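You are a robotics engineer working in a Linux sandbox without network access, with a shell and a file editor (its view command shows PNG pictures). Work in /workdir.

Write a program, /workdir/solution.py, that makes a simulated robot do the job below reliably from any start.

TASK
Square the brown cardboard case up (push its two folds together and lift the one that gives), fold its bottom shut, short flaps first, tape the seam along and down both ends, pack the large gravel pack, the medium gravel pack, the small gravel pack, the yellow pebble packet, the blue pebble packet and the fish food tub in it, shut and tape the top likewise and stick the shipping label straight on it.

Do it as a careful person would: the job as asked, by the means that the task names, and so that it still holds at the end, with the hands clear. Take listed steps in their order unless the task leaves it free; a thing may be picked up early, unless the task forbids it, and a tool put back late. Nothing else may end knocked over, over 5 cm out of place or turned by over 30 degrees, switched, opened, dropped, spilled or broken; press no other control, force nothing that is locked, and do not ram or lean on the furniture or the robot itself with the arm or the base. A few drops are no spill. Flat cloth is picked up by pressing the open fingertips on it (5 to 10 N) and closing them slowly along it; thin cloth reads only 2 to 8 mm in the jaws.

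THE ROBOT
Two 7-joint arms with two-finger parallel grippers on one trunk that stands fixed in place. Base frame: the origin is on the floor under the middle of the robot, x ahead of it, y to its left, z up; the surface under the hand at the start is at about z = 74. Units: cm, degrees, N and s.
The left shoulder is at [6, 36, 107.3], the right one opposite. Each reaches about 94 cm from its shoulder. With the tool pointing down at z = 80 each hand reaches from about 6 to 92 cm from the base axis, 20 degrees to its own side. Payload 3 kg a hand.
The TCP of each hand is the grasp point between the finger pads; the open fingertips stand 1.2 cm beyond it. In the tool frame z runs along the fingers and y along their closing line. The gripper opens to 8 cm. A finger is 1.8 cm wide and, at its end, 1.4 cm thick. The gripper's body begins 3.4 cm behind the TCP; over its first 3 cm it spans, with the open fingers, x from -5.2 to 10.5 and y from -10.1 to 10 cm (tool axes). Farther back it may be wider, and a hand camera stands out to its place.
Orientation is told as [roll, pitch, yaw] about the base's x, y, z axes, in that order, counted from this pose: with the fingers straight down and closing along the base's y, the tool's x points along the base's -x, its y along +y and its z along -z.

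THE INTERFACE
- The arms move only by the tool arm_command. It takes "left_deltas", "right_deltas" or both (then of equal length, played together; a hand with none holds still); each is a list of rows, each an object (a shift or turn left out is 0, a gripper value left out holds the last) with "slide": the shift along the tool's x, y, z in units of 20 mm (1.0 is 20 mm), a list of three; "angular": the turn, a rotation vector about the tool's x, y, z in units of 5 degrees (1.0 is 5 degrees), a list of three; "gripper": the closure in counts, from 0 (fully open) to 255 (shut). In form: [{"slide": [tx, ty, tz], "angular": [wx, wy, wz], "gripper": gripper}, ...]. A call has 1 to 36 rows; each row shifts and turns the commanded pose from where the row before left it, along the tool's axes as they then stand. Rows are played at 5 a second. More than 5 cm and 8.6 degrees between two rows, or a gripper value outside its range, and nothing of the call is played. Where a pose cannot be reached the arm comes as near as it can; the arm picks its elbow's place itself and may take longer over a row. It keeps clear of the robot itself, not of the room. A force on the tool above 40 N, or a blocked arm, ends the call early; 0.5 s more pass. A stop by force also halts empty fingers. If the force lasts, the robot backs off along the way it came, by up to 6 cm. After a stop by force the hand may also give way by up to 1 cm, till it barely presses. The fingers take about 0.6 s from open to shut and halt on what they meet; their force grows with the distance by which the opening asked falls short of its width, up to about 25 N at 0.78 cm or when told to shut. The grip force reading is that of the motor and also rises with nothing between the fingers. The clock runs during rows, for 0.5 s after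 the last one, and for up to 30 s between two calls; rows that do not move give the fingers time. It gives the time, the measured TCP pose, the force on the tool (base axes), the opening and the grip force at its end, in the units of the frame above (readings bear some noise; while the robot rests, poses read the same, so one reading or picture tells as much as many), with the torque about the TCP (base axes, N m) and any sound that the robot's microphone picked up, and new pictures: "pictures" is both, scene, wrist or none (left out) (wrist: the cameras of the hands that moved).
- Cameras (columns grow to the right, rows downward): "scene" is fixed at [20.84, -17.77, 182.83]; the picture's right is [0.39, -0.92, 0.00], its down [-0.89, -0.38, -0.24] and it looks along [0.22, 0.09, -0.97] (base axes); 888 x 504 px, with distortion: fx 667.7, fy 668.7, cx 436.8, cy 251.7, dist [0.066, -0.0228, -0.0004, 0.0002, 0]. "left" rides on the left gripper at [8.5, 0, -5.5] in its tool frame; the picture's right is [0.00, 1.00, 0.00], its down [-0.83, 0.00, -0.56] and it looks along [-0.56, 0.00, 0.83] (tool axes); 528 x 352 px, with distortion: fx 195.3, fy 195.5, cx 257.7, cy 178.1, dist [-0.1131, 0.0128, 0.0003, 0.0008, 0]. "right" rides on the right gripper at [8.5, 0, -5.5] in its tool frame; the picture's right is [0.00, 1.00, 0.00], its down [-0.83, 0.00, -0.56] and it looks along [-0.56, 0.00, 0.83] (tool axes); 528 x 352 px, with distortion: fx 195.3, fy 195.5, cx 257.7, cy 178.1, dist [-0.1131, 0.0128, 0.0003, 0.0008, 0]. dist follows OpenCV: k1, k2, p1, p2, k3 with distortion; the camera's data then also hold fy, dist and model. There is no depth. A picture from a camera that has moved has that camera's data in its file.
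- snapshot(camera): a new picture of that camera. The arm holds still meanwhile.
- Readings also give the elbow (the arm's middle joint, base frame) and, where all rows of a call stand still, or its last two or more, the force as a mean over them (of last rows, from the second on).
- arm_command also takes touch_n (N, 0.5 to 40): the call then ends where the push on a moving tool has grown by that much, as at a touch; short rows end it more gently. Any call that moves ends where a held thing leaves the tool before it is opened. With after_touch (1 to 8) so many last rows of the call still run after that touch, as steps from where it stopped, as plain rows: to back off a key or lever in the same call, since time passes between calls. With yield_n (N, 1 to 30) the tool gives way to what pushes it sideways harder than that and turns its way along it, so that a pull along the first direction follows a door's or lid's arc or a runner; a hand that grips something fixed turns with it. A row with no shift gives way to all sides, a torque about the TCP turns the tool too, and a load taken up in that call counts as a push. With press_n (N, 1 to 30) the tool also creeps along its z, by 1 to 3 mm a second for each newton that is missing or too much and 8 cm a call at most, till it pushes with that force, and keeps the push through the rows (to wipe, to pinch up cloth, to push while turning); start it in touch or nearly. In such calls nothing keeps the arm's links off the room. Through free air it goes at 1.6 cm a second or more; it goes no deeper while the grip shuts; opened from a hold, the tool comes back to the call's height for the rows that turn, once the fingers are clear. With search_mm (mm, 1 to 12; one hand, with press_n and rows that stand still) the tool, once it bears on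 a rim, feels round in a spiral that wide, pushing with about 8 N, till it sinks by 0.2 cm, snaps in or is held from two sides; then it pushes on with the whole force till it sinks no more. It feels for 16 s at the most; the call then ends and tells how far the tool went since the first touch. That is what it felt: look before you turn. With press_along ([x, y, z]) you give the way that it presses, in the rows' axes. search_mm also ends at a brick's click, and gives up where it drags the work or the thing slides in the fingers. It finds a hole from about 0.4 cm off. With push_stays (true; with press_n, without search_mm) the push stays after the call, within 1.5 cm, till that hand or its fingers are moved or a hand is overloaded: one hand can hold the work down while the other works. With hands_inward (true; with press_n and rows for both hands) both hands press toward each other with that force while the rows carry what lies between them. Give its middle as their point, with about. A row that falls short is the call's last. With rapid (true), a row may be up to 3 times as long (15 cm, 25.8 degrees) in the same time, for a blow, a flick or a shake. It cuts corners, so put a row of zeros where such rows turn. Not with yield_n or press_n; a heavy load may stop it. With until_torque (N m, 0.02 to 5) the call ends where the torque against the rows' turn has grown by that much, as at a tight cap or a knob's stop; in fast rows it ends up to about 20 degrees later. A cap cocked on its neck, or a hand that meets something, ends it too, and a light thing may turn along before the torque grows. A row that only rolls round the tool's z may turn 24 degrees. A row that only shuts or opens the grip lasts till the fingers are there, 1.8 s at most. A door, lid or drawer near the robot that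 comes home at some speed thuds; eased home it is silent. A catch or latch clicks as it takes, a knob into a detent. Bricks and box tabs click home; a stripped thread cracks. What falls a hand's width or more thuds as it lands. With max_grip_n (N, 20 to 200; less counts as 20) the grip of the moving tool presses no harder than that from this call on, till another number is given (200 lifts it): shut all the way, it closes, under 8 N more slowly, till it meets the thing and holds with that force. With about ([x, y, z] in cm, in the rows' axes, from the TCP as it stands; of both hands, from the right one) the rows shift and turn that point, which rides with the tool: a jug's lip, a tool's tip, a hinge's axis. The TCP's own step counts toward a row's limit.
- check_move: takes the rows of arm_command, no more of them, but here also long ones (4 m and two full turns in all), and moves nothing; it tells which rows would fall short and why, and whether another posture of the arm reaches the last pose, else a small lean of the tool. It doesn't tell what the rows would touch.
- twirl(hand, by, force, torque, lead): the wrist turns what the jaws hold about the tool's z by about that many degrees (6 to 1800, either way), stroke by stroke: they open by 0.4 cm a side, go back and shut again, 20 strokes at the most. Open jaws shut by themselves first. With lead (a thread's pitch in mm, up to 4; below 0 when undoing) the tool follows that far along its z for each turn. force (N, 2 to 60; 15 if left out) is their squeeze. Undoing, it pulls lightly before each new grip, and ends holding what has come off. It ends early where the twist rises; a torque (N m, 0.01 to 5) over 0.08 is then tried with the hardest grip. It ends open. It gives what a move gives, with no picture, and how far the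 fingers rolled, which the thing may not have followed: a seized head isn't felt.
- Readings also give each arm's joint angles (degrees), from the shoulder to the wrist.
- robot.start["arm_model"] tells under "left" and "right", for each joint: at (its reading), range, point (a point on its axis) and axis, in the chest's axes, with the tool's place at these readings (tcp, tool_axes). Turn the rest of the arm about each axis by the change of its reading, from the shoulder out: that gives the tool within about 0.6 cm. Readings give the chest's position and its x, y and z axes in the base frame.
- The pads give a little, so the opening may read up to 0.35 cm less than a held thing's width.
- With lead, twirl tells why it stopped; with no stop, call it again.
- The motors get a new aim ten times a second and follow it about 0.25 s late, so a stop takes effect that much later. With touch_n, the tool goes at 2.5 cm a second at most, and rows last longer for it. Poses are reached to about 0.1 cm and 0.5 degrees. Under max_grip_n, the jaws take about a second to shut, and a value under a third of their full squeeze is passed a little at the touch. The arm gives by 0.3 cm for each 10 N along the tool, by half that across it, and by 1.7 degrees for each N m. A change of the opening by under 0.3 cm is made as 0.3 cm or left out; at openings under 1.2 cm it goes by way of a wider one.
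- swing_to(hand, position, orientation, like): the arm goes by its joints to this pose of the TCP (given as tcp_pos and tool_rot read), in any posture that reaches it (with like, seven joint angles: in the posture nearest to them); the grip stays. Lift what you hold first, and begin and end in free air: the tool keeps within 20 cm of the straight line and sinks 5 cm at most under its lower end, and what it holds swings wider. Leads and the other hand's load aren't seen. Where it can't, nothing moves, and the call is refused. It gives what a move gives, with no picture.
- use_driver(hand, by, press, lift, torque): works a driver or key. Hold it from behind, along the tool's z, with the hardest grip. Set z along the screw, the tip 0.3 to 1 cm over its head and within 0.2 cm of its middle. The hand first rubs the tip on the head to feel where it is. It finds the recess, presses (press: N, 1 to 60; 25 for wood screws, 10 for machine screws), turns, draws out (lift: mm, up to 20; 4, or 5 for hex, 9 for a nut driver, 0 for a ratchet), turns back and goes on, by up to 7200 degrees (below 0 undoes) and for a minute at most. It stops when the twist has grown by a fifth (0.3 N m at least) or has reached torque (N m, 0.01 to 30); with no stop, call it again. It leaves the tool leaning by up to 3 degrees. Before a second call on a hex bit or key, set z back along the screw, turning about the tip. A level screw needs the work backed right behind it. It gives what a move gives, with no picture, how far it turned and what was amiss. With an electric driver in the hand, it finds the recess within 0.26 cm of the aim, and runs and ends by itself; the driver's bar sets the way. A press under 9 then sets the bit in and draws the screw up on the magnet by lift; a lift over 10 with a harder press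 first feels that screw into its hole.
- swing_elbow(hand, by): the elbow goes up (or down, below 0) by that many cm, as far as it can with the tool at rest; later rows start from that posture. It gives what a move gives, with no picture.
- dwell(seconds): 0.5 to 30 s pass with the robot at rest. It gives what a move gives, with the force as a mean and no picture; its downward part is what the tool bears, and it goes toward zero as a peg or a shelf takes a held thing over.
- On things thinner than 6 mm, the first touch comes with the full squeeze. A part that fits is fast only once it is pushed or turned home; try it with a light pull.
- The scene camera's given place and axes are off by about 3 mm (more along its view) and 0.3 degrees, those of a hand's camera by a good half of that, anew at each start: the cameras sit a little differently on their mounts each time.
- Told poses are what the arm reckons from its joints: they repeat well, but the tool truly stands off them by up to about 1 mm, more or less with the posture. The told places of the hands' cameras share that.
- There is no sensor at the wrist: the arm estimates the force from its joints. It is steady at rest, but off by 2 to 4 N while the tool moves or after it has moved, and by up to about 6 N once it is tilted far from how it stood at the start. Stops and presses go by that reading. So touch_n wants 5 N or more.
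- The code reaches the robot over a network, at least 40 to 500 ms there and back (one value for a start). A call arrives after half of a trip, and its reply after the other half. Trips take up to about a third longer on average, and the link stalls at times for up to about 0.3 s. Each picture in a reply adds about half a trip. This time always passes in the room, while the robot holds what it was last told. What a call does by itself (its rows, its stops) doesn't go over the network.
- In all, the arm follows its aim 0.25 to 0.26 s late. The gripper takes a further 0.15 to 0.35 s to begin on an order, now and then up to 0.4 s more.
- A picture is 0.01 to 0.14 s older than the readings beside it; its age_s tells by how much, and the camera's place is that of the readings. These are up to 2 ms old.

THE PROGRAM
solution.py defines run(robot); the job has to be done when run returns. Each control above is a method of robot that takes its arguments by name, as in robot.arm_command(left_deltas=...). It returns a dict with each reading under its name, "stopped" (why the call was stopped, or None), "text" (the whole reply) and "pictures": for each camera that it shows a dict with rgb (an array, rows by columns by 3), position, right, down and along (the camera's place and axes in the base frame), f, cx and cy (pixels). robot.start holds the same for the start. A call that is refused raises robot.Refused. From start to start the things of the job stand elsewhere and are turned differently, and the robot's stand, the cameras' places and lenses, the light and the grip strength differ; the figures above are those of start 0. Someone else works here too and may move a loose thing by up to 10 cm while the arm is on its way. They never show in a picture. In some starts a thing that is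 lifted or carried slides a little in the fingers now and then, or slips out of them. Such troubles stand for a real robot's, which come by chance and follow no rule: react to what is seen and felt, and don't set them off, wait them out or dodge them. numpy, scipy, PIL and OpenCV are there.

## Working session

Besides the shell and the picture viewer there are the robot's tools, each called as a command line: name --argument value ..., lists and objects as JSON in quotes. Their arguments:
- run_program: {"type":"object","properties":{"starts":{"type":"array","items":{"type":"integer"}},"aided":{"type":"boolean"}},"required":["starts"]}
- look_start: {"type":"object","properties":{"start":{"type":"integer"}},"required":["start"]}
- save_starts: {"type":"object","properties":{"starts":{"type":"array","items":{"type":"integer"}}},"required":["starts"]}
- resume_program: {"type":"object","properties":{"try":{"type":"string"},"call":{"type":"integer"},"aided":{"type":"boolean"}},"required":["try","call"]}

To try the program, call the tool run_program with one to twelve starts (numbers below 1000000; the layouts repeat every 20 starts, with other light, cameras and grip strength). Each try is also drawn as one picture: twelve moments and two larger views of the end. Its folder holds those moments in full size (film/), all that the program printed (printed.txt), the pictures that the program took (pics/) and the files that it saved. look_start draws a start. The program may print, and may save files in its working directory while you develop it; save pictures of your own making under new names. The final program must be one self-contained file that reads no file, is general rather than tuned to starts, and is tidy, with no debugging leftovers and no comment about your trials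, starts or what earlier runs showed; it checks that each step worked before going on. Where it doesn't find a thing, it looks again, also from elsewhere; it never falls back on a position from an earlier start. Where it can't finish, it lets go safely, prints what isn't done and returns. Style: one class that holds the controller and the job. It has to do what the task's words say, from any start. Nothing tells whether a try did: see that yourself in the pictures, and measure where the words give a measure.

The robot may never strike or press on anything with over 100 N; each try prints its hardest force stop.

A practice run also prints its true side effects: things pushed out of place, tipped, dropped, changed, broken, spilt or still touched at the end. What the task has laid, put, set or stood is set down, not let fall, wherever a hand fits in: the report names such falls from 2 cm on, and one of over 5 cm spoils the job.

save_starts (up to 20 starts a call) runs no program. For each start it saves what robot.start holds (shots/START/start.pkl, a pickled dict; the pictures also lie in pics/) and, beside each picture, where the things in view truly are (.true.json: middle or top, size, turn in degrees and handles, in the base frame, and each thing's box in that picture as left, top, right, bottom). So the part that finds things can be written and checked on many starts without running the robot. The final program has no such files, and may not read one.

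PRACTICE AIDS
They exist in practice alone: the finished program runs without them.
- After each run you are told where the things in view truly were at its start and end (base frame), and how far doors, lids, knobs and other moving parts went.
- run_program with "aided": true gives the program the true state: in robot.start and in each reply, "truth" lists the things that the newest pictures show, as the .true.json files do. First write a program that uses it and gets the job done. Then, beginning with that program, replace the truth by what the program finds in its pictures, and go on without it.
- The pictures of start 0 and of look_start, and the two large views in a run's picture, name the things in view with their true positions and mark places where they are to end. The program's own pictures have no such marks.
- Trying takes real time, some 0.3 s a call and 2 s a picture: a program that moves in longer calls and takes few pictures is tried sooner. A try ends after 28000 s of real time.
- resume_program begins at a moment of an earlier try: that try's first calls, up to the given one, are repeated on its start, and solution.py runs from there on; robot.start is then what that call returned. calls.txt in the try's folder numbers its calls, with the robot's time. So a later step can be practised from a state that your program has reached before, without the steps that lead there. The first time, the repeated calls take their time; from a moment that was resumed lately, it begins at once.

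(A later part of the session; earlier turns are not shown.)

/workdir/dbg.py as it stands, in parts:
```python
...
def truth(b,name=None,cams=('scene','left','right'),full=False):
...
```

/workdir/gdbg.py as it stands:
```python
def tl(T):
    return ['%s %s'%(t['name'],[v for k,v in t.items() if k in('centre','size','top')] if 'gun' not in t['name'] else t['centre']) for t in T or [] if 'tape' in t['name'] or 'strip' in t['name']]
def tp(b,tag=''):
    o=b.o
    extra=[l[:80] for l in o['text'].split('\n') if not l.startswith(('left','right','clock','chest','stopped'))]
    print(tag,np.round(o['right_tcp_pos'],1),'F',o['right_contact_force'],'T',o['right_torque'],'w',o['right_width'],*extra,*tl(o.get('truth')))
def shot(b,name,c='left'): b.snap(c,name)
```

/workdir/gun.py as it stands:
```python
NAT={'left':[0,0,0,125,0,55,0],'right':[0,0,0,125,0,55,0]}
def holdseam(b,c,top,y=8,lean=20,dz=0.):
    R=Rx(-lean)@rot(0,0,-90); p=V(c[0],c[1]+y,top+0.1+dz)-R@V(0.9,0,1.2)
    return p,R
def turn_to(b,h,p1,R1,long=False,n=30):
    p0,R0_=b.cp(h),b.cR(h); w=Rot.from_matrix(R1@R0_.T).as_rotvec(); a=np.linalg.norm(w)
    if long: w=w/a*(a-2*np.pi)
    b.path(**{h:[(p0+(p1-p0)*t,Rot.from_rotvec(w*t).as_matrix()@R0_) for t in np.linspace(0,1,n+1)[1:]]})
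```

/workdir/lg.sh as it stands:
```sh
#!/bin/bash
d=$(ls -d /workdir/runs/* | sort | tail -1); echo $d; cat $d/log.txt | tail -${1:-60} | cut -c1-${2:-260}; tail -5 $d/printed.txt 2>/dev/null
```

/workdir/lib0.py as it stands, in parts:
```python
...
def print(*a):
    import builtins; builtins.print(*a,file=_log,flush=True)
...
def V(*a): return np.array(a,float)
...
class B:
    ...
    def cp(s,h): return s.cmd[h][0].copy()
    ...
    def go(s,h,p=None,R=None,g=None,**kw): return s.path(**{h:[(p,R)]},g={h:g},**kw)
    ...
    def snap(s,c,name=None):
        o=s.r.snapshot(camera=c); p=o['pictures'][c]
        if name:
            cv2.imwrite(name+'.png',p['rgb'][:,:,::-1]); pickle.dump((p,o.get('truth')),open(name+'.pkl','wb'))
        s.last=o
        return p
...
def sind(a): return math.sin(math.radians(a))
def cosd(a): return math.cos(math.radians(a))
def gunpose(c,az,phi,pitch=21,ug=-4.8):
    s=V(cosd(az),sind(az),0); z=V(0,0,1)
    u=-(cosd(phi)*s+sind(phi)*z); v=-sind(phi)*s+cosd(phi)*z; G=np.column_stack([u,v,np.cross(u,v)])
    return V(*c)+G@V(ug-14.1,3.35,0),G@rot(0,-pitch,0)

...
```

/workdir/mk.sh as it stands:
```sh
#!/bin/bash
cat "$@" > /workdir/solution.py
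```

View /workdir/tmp/a.png

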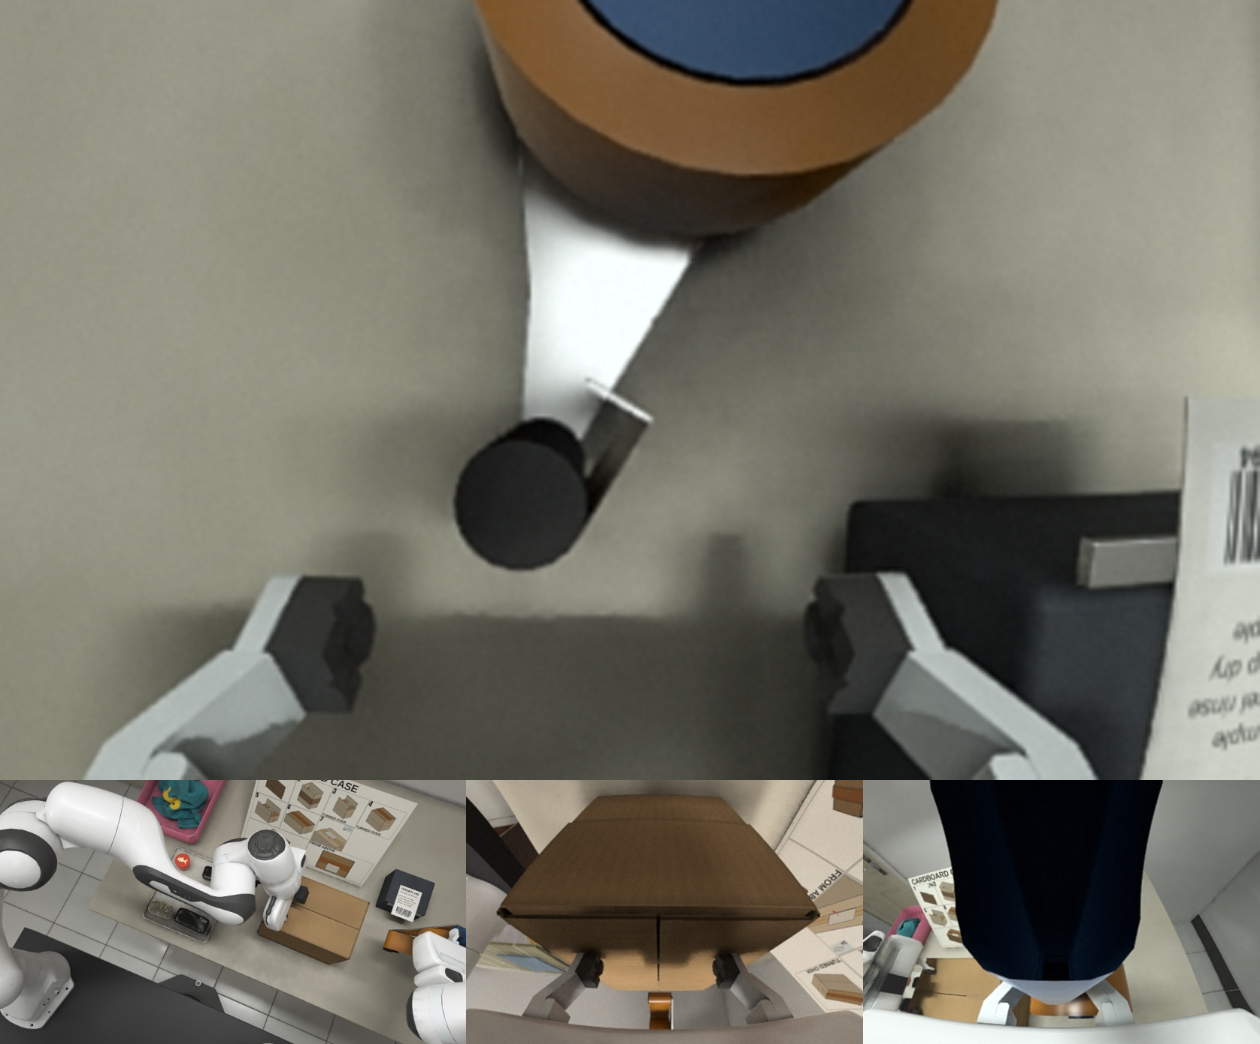

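```bash
cd /workdir && cat > e13.py <<'E'
def main(b):
    X=50.15; yw=-42.4; top=92.15; r=1.5
    def g(y,z,f,**k): b.go('right',*gunpose((X,y,z),90,f),**k)
    b.snap('scene')
    g(yw-r-2,87,115); tp(b,'near')
    g(yw-r+1.5,87,115,step=0.2,touch_n=5); tp(b,'touch')
    d=b.cp('right')[1]-gunpose((X,yw-r,87),90,115)[0][1]; print('d',d)
    y=yw-r+d+0.2
    g(y,87,115,step=.2); b.o=b.r.dwell(seconds=1.5); tp(b,'press'); shot(b,'t0','scene')
    for z in (88.5,90,91.5): g(y,z,115,step=.4); tp(b,'up')
    shot(b,'t1','scene')
    for a in (20,45,70,90): g(yw+(y-yw)*cosd(a),top+1.2*sind(a),115-a/6,step=.4); tp(b,'edge')
    shot(b,'t2','scene')
    for i in range(1,7): g(yw+2*i,top+1.2,100-4*i,step=.5); tp(b,'top')
    shot(b,'t3','scene'); shot(b,'t3l','left')
    truth(b,'u')
E
./mk.sh lib0.py dbg.py gdbg.py steps.py gun.py e13.py
```

```text
(no output)
```

resume_program --try "runs/036_start0" --call 113 --aided true

```text
start 0: the program ran to its end; ended at 266 s after 26 calls; force stops 0; side effects: order box front bottom is still touched; tape gun is still touched; picture: runs/037_start0/film.png
truly, at the start (base frame, cm): large gravel pack middle [37.7, 2.0, 76.3], turned -92.0 degrees; brown cardboard case inside top [44.5, -20.0, 82.3], turned -90.0 degrees; medium gravel pack middle [46.0, 2.0, 76.0], turned -89.0 degrees; small gravel pack middle [54.3, 2.0, 75.8], turned -86.0 degrees; yellow pebble packet middle [37.7, 12.7, 75.7], turned -88.0 degrees; blue pebble packet middle [46.0, 12.7, 75.7], turned -93.0 degrees; fish food tub middle [54.3, 12.7, 76.3], turned -90.0 degrees; shipping label middle [66.5, -55.0, 81.5], turned -90.0 degrees; brown cardboard case back wall middle [49.0, -36.0, 75.0], turned to 178.0 degrees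 (shut 90.0, open 0.0); brown cardboard case back bottom flap middle [40.0, -36.0, 75.0], turned to 0.0 degrees (shut 90.0, open 0.0); brown cardboard case back top flap middle [58.0, -36.0, 75.0], turned to 0.0 degrees (shut 90.0, open 0.0); order tray middle [46.0, 6.5, 74.6], turned -90.0 degrees; brown cardboard case front bottom flap middle [40.0, -20.0, 74.1], turned to 0.0 degrees (shut 90.0, open 0.0); brown cardboard case front top flap middle [58.0, -20.0, 74.1], turned to 0.0 degrees (shut 90.0, open 0.0); brown cardboard case left bottom flap middle [40.3, -16.0, 74.8], turned to 0.0 degrees (shut 90.0, open 0.0); brown cardboard case left wall middle [49.0, -16.0, 74.8], turned to 2.0 degrees (shut 90.0, open 0.0)
truly, at the end (base frame, cm): brown cardboard case middle [41.9, -29.3, 87.0], turned -91.0 degrees; large gravel pack middle [37.7, 2.0, 76.3], turned -92.0 degrees; brown cardboard case inside top [50.0, -29.5, 91.5], turned -91.0 degrees; small gravel pack middle [54.3, 2.0, 75.8], turned -86.0 degrees; yellow pebble packet middle [37.7, 12.7, 75.7], turned -88.0 degrees; fish food tub middle [54.3, 12.7, 76.3], turned -90.0 degrees; shipping label middle [66.5, -55.0, 81.5], turned -90.0 degrees; brown cardboard case left bottom flap middle [50.3, -21.3, 91.7], turned to 90.0 degrees (shut 90.0, open 0.0); blue tape gun middle [50.0, -32.1, 108.3], turned -99.0 degrees; brown cardboard case back bottom flap middle [54.1, -29.3, 92.0], turned to 90.3 degrees (shut 90.0, open 0.0); brown cardboard case front bottom flap middle [45.9, -29.4, 92.0], turned to 90.0 degrees (shut 90.0, open 0.0); brown cardboard case left wall middle [50.3, -17.2, 87.0], turned to 91.0 degrees (shut 90.0, open 0.0); brown cardboard case back wall middle [58.2,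 -29.4, 87.0], turned to 89.0 degrees (shut 90.0, open 0.0); brown cardboard case right bottom flap middle [49.7, -37.5, 91.7], turned to 90.0 degrees (shut 90.0, open 0.0); brown cardboard case left top flap middle [50.3, -17.2, 78.3], turned to -0.0 degrees (shut 90.0, open 0.0); brown cardboard case right wall middle [49.7, -41.5, 87.0], turned to 91.0 degrees (shut 90.0, open 0.0)
truly, parts that move: brown cardboard case back wall turns from 90 (shut) to 0 (open) degrees: 178 at the start, 89 to 178 on the way, 89 at the end; brown cardboard case back bottom flap turns from 90 (shut) to 0 (open) degrees: 0 at the start, 0 to 90.3 on the way, 90.3 at the end; brown cardboard case back top flap turns from 90 (shut) to 0 (open) degrees: 0 at the start, 0 to 0 on the way, 0 at the end; brown cardboard case front bottom flap turns from 90 (shut) to 0 (open) degrees: 0 at the start, 0 to 90.3 on the way, 90 at the end; brown cardboard case front top flap turns from 90 (shut) to 0 (open) degrees: 0 at the start, 0 to 0.9 on the way, 0.7 at the end; brown cardboard case left bottom flap turns from 90 (shut) to 0 (open) degrees: 0 at the start, 0 to 90 on the way, 90 at the end; brown cardboard case left wall turns from 90 (shut) to 0 (open) degrees: 2 at the start, 2 to 91 on the way, 91 at the end; brown cardboard case right bottom flap turns from 90 (shut) to 0 (open) degrees: 89.5 at the start, 89.4 to 90 on the way, 90 at the end
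```

```bash
cd /workdir && sed -i "s/'chest','stopped'))/'chest','stop'))/" gdbg.py; ./lg.sh 70 260 | sed 's/stops so far: [0-9]*, the hardest at [0-9]* N//; s/blue tape gun//'; tail -2 runs/037*/calls.txt; cat > crop.py <<'E'
import cv2,numpy as np,glob,sys
# crop.py pats x0 y0 x1 y1 scale cols [run]
runs=sorted(glob.glob('/workdir/runs/*')); r=sys.argv[8] if len(sys.argv)>8 else runs[-1]
x0,y0,x1,y1=map(int,sys.argv[2:6]); s=float(sys.argv[6]); n=int(sys.argv[7]); ims=[]
for p in sys.argv[1].split(','):
    for f in sorted(glob.glob(r+'/'+p+'.png')):
        im=cv2.resize(cv2.imread(f)[y0:y1,x0:x1],None,fx=s,fy=s,interpolation=cv2.INTER_CUBIC if s>1 else cv2.INTER_AREA); cv2.putText(im,f.split('/')[-1][:-4],(3,14),0,.5,(0,255,255),1); ims.append(im)
while len(ims)%n: ims.append(ims[0]*0)
cv2.imwrite('/workdir/tmp/a.png',np.vstack([np.hstack(ims[i:i+n]) for i in range(0,len(ims),n)]))
E
python3 crop.py t0,t1,t2,t3 520 170 860 430 1.7 2
```

```text
/workdir/runs/037_start0
near [ 50.1 -56.9 102.8] F [3.1, -1.2, -2.5] T [0.05, 0.3, 0.16] w 2.2   [50.2, -56.4, 97.4]
  stopped: stopped in row 15 (right hand): the force on the tool changed by as much as was asked; the commanded pose now 
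touch [ 50.2 -54.6 102.8] F [4.7, -3.2, -2.0] T [-0.34, 0.46, 0.21] w 2.2   [50.2, -54.1, 97.4]
d 0.3336162334719859
press [ 50.1 -54.5 102.7] F [4.6, -5.8, -1.5] T [-0.6, 0.36, 0.18] w 2.2   [50.1, -54.0, 97.3]
up [ 50.1 -54.5 104.2] F [3.4, -5.1, -4.0] T [-0.5, 0.12, -0.02] w 2.2   [50.1, -54.0, 98.8]
up [ 50.2 -54.4 105.6] F [3.0, -5.1, -3.7] T [-0.8, 0.26, -0.26] w 2.2   [50.2, -54.0, 100.3]
up [ 50.2 -54.4 107.1] F [2.8, -4.4, -3.7] T [-0.49, 0.17, -0.06] w 2.2   [50.2, -54.0, 101.8]
edge [ 50.2 -53.5 108.9] F [2.5, -5.6, -2.7] T [-0.41, 0.36, 0.22] w 2.2 heard: rip   [50.2, -53.3, 103.5]
edge [ 50.2 -52.  110.1] F [3.0, -3.2, -3.8] T [-0.11, 0.11, 0.11] w 2.2   [50.2, -52.1, 104.7]
edge [ 50.2 -50.5 111. ] F [2.9, -5.4, -3.1] T [-0.38, 0.12, 0.08] w 2.2   [50.2, -51.1, 105.6]
edge [ 50.2 -49.2 111.5] F [2.6, -5.7, -2.3] T [-0.6, 0.0, -0.04] w 2.2   [50.2, -50.1, 106.2]
top [ 50.2 -45.9 112.2] F [4.2, -7.6, 2.9] T [-0.57, 0.0, 0.08] w 2.39   [50.2, -47.7, 107.0]
top [ 50.2 -42.7 112.5] F [3.4, -8.4, 0.9] T [-0.96, 0.13, 0.12] w 2.62   [50.2, -45.3, 107.6]
top [ 50.2 -39.4 112.6] F [2.8, -7.8, -2.7] T [-0.87, 0.37, 0.21] w 2.85   [50.1, -42.8, 108.1]
top [ 50.2 -35.9 112.9] F [2.9, -2.9, 2.5] T [0.21, 0.09, 0.12] w 2.28 heard: rip, snap, rip   [50.0, -37.8, 107.7]
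top [ 50.2 -32.5 113. ] F [4.1, -2.9, 2.6] T [0.09, 0.04, 0.18] w 2.2   [50.0, -35.0, 108.1]
top [ 50.2 -29.2 113. ] F [3.5, -2.9, 5.1] T [0.08, 0.03, 0.12] w 2.2 heard: rip   [50.0, -32.1, 108.3]
   u bB=90 bW=89 fB=90 lB=90 lT=-0 lW=91 rB=90 rW=91 ('browncardboardcase', [41.9, -29.3, 87.0], -91.0, 90) ('inside', [50.0, -29.5, 91.5], -91.0, None) ('bluetapegun', [50.0, -32.1, 108.3], -99.0, 88)
138 265.8 s snapshot
139 266.0 s snapshot
```

View /workdir/tmp/a.png

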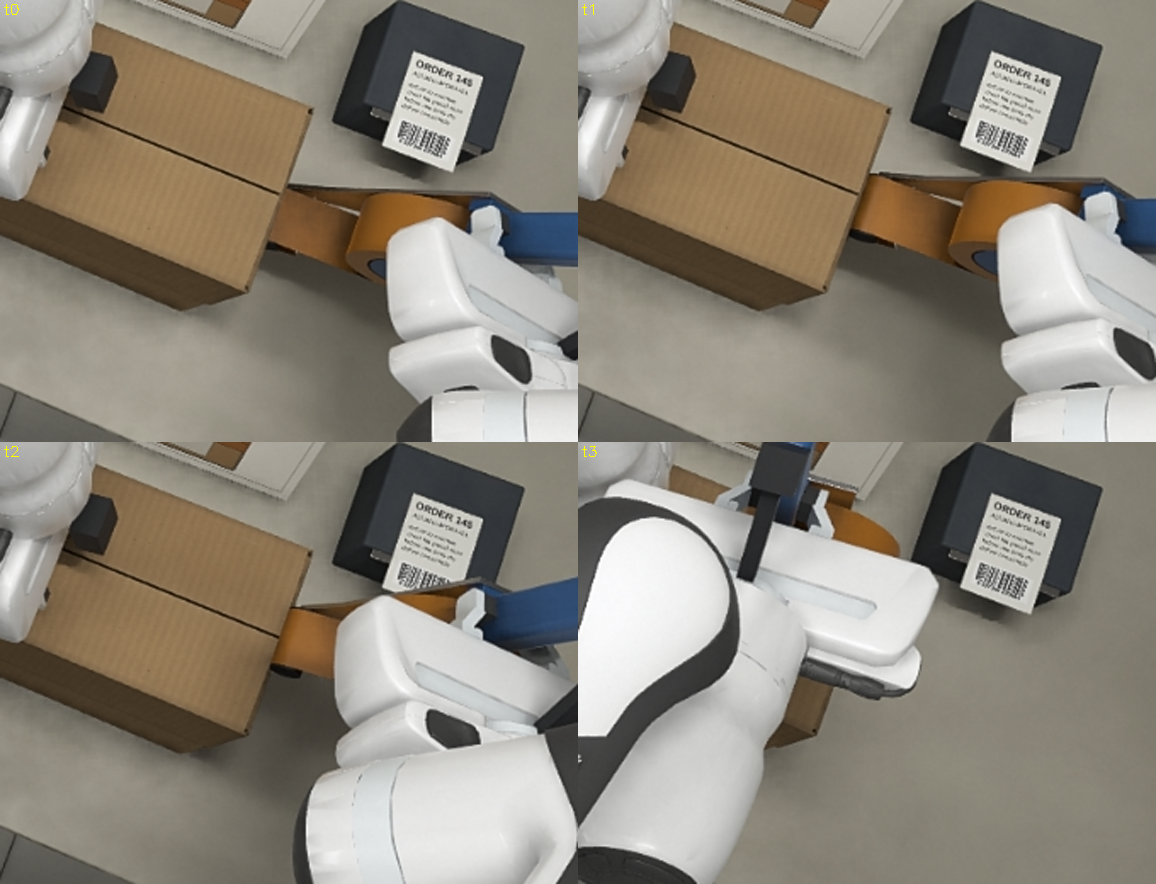

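```bash
cd /workdir && python3 - <<'E'
import cv2,numpy as np
r='/workdir/runs/037_start0/'
a=cv2.resize(cv2.imread(r+'t3l.png')[150:352,140:380],None,fx=3,fy=3,interpolation=cv2.INTER_CUBIC)
b=cv2.resize(cv2.imread(r+'u.png')[150:352,1148+60:1148+300],None,fx=3,fy=3,interpolation=cv2.INTER_CUBIC)
cv2.imwrite('/workdir/tmp/a.png',np.hstack([a,b]))
E
sed -n '113,140p' runs/037_start0/calls.txt | tr '\n' ';'
```

```text
113 233.9 s snapshot;114 234.1 s snapshot;115 235.4 s arm_command;116 239.0 s arm_command;117 240.0 s arm_command;118 242.1 s dwell;119 242.2 s snapshot;120 243.6 s arm_command;121 245.0 s arm_command;122 246.4 s arm_command;123 246.5 s snapshot;124 248.2 s arm_command;125 249.8 s arm_command;126 251.4 s arm_command;127 252.8 s arm_command;128 252.9 s snapshot;129 255.1 s arm_command;130 257.1 s arm_command;131 259.1 s arm_command;132 261.1 s arm_command;133 263.2 s arm_command;134 265.2 s arm_command;135 265.3 s snapshot;136 265.5 s snapshot;137 265.6 s snapshot;138 265.8 s snapshot;139 266.0 s snapshot;
```

View /workdir/tmp/a.png

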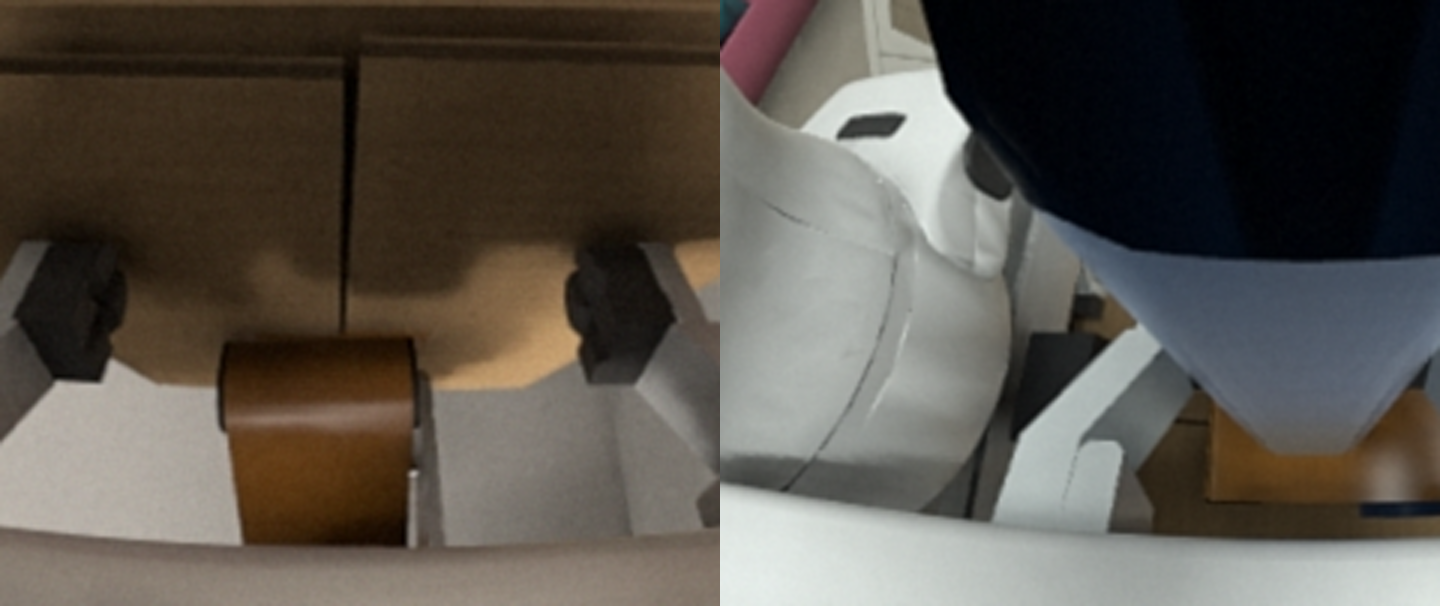

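```bash
cd /workdir && cat > e13.py <<'E'
def main(b):
    b.snap('scene')
    for i in range(3): b.go('right',b.cp('right')+V(0,0,1.5),step=.5); tp(b,'lift'); shot(b,'l%d'%i,'left')
    for i in range(2): b.go('right',b.cp('right')+V(0,-3,1.5),step=.5); tp(b,'lift'); shot(b,'l%d'%(i+3),'left')
    b.go('right',b.cp('right')+V(0,-22,3),step=2); tp(b,'away'); shot(b,'l5','left')
    shot(b,'s0','scene')
    print(b.last['truth'])
E
./mk.sh lib0.py dbg.py gdbg.py steps.py gun.py e13.py
```

```text
(no output)
```

resume_program --try "runs/037_start0" --call 139 --aided true

```text
start 0: the program ran to its end; ended at 278 s after 14 calls; force stops 0; side effects: order box front bottom is still touched; tape gun is still touched; picture: runs/038_start0/film.png
truly, at the start (base frame, cm): large gravel pack middle [37.7, 2.0, 76.3], turned -92.0 degrees; brown cardboard case inside top [44.5, -20.0, 82.3], turned -90.0 degrees; medium gravel pack middle [46.0, 2.0, 76.0], turned -89.0 degrees; small gravel pack middle [54.3, 2.0, 75.8], turned -86.0 degrees; yellow pebble packet middle [37.7, 12.7, 75.7], turned -88.0 degrees; blue pebble packet middle [46.0, 12.7, 75.7], turned -93.0 degrees; fish food tub middle [54.3, 12.7, 76.3], turned -90.0 degrees; shipping label middle [66.5, -55.0, 81.5], turned -90.0 degrees; brown cardboard case back wall middle [49.0, -36.0, 75.0], turned to 178.0 degrees (shut 90.0, open 0.0); brown cardboard case back bottom flap middle [40.0, -36.0, 75.0], turned to 0.0 degrees (shut 90.0, open 0.0); brown cardboard case back top flap middle [58.0, -36.0, 75.0], turned to 0.0 degrees (shut 90.0, open 0.0); order tray middle [46.0, 6.5, 74.6], turned -90.0 degrees; brown cardboard case front bottom flap middle [40.0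, -20.0, 74.1], turned to 0.0 degrees (shut 90.0, open 0.0); brown cardboard case front top flap middle [58.0, -20.0, 74.1], turned to 0.0 degrees (shut 90.0, open 0.0); brown cardboard case left bottom flap middle [40.3, -16.0, 74.8], turned to 0.0 degrees (shut 90.0, open 0.0); brown cardboard case left wall middle [49.0, -16.0, 74.8], turned to 2.0 degrees (shut 90.0, open 0.0)
truly, at the end (base frame, cm): brown cardboard case middle [41.9, -29.3, 87.0], turned -91.0 degrees; large gravel pack middle [37.7, 2.0, 76.3], turned -92.0 degrees; brown cardboard case inside top [50.0, -29.5, 91.5], turned -91.0 degrees; small gravel pack middle [54.3, 2.0, 75.8], turned -86.0 degrees; yellow pebble packet middle [37.7, 12.7, 75.7], turned -88.0 degrees; fish food tub middle [54.3, 12.7, 76.3], turned -90.0 degrees; shipping label middle [66.5, -55.0, 81.5], turned -90.0 degrees; brown cardboard case left bottom flap middle [50.3, -21.3, 91.7], turned to 90.0 degrees (shut 90.0, open 0.0); blue tape gun middle [50.1, -60.1, 118.6], turned -99.0 degrees; brown cardboard case back bottom flap middle [54.1, -29.3, 92.0], turned to 90.3 degrees (shut 90.0, open 0.0); brown cardboard case front bottom flap middle [45.9, -29.4, 92.0], turned to 89.9 degrees (shut 90.0, open 0.0); brown cardboard case left wall middle [50.3, -17.2, 87.0], turned to 91.0 degrees (shut 90.0, open 0.0); brown cardboard case back wall middle [58.2, -29.4, 87.0], turned to 89.0 degrees (shut 90.0, open 0.0); brown cardboard case right bottom flap middle [49.7, -37.5, 91.7], turned to 90.0 degrees (shut 90.0, open 0.0); brown cardboard case left top flap middle [50.3, -17.2, 78.3], turned to -0.0 degrees (shut 90.0, open 0.0); brown cardboard case front top flap middle [41.9, -29.3, 78.0], turned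 to 0.2 degrees (shut 90.0, open 0.0)
truly, parts that move: brown cardboard case back wall turns from 90 (shut) to 0 (open) degrees: 178 at the start, 89 to 178 on the way, 89 at the end; brown cardboard case back bottom flap turns from 90 (shut) to 0 (open) degrees: 0 at the start, 0 to 90.3 on the way, 90.3 at the end; brown cardboard case back top flap turns from 90 (shut) to 0 (open) degrees: 0 at the start, 0 to 0 on the way, 0 at the end; brown cardboard case front bottom flap turns from 90 (shut) to 0 (open) degrees: 0 at the start, 0 to 90.3 on the way, 89.9 at the end; brown cardboard case front top flap turns from 90 (shut) to 0 (open) degrees: 0 at the start, 0 to 0.2 on the way, 0.2 at the end; brown cardboard case left bottom flap turns from 90 (shut) to 0 (open) degrees: 0 at the start, 0 to 90 on the way, 90 at the end; brown cardboard case left wall turns from 90 (shut) to 0 (open) degrees: 2 at the start, 2 to 91 on the way, 91 at the end; brown cardboard case right bottom flap turns from 90 (shut) to 0 (open) degrees: 90 at the start, 89.4 to 90 on the way, 90 at the end
```

```bash
cd /workdir && ./lg.sh 70 200 | sed 's/blue tape gun//'; grep -o "'name': '[a-z ]*'" runs/038*/log.txt | tr '\n' ' ' | sed "s/'name': //g"; python3 crop.py 'l?' 160 220 360 352 2 3; cp tmp/a.png tmp/b.png;  python3 crop.py s0 480 150 880 430 3 1; python3 -c "
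import cv2,numpy as np
cv2.imwrite('/workdir/tmp/a.png',np.vstack([cv2.imread('/workdir/tmp/b.png'),cv2.imread('/workdir/tmp/a.png')[:600]]))"
```

```text
/workdir/runs/038_start0
lift [ 50.2 -29.2 114.4] F [3.6, -0.7, -3.2] T [0.28, 0.12, -0.03] w 2.2  [50.0, -32.0, 109.7]
lift [ 50.2 -29.2 115.9] F [2.5, -1.3, -4.1] T [0.04, 0.03, 0.13] w 2.2  [50.1, -32.0, 111.2]
lift [ 50.2 -29.2 117.4] F [3.4, -1.0, -3.4] T [0.0, 0.28, -0.01] w 2.2  [50.0, -32.1, 112.6]
lift [ 50.2 -32.2 118.8] F [3.7, -0.3, -4.2] T [0.09, 0.23, -0.02] w 2.2  [50.0, -35.1, 114.1]
lift [ 50.1 -35.3 120.3] F [2.7, 0.3, -4.5] T [0.2, 0.08, -0.21] w 2.2 heard: snap  [50.0, -38.1, 115.5]
away [ 50.2 -57.3 123.3] F [3.4, -0.5, -2.2] T [0.26, 0.33, -0.06] w 2.2  [50.1, -60.2, 118.6]
[{'name': 'brown cardboard case', 'centre': [41.9, -29.3, 87.0], 'size': [24.0, 10.0, 0.3], 'yaw': -91.0, 'tilt': 90, 'foot_top_z': [82.1, 92.0]}, {'name': 'large gravel pack', 'centre': [37.7, 2.0, 7
'brown cardboard case' 'large gravel pack' 'brown cardboard case inside' 'small gravel pack' 'yellow pebble packet' 'fish food tub' 'shipping label' 'brown cardboard case left bottom flap' 'blue tape gun' 'brown cardboard case back bottom flap' 'brown cardboard case front bottom flap' 'brown cardboard case left wall' 'brown cardboard case back wall' 'brown cardboard case right bottom flap' 'brown cardboard case left top flap' 'brown cardboard case front top flap' 
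```

View /workdir/tmp/a.png

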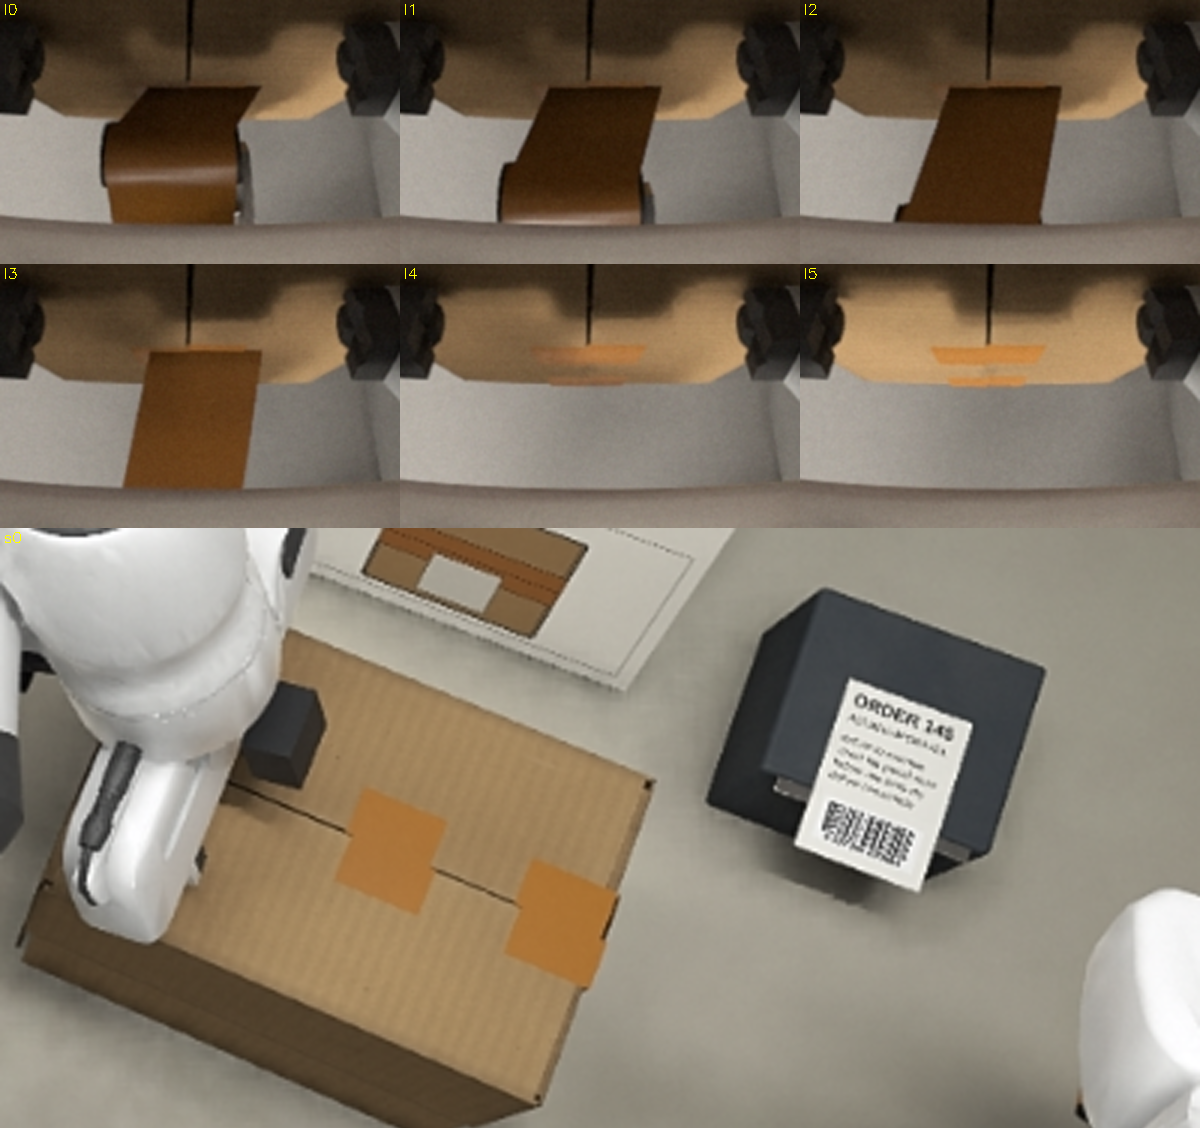

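```bash
cd /workdir; ls; cat mk.sh lg.sh
```

```text
crop.py
dbg.py
e1.py
e10.py
e11.py
e12.py
e13.py
e2.py
e3.py
e4.py
e5.py
e6.py
e7.py
e8.py
e9.py
gdbg.py
geo.py
gun.py
kin.py
lg.sh
lib0.py
mk.sh
pics
runs
shots
show.py
solution.py
start0
steps.py
tmp
tools_mont.py
#!/bin/bash
cat "$@" > /workdir/solution.py
#!/bin/bash
d=$(ls -d /workdir/runs/* | sort | tail -1); echo $d; cat $d/log.txt | tail -${1:-60} | cut -c1-${2:-260}; tail -5 $d/printed.txt 2>/dev/null
```

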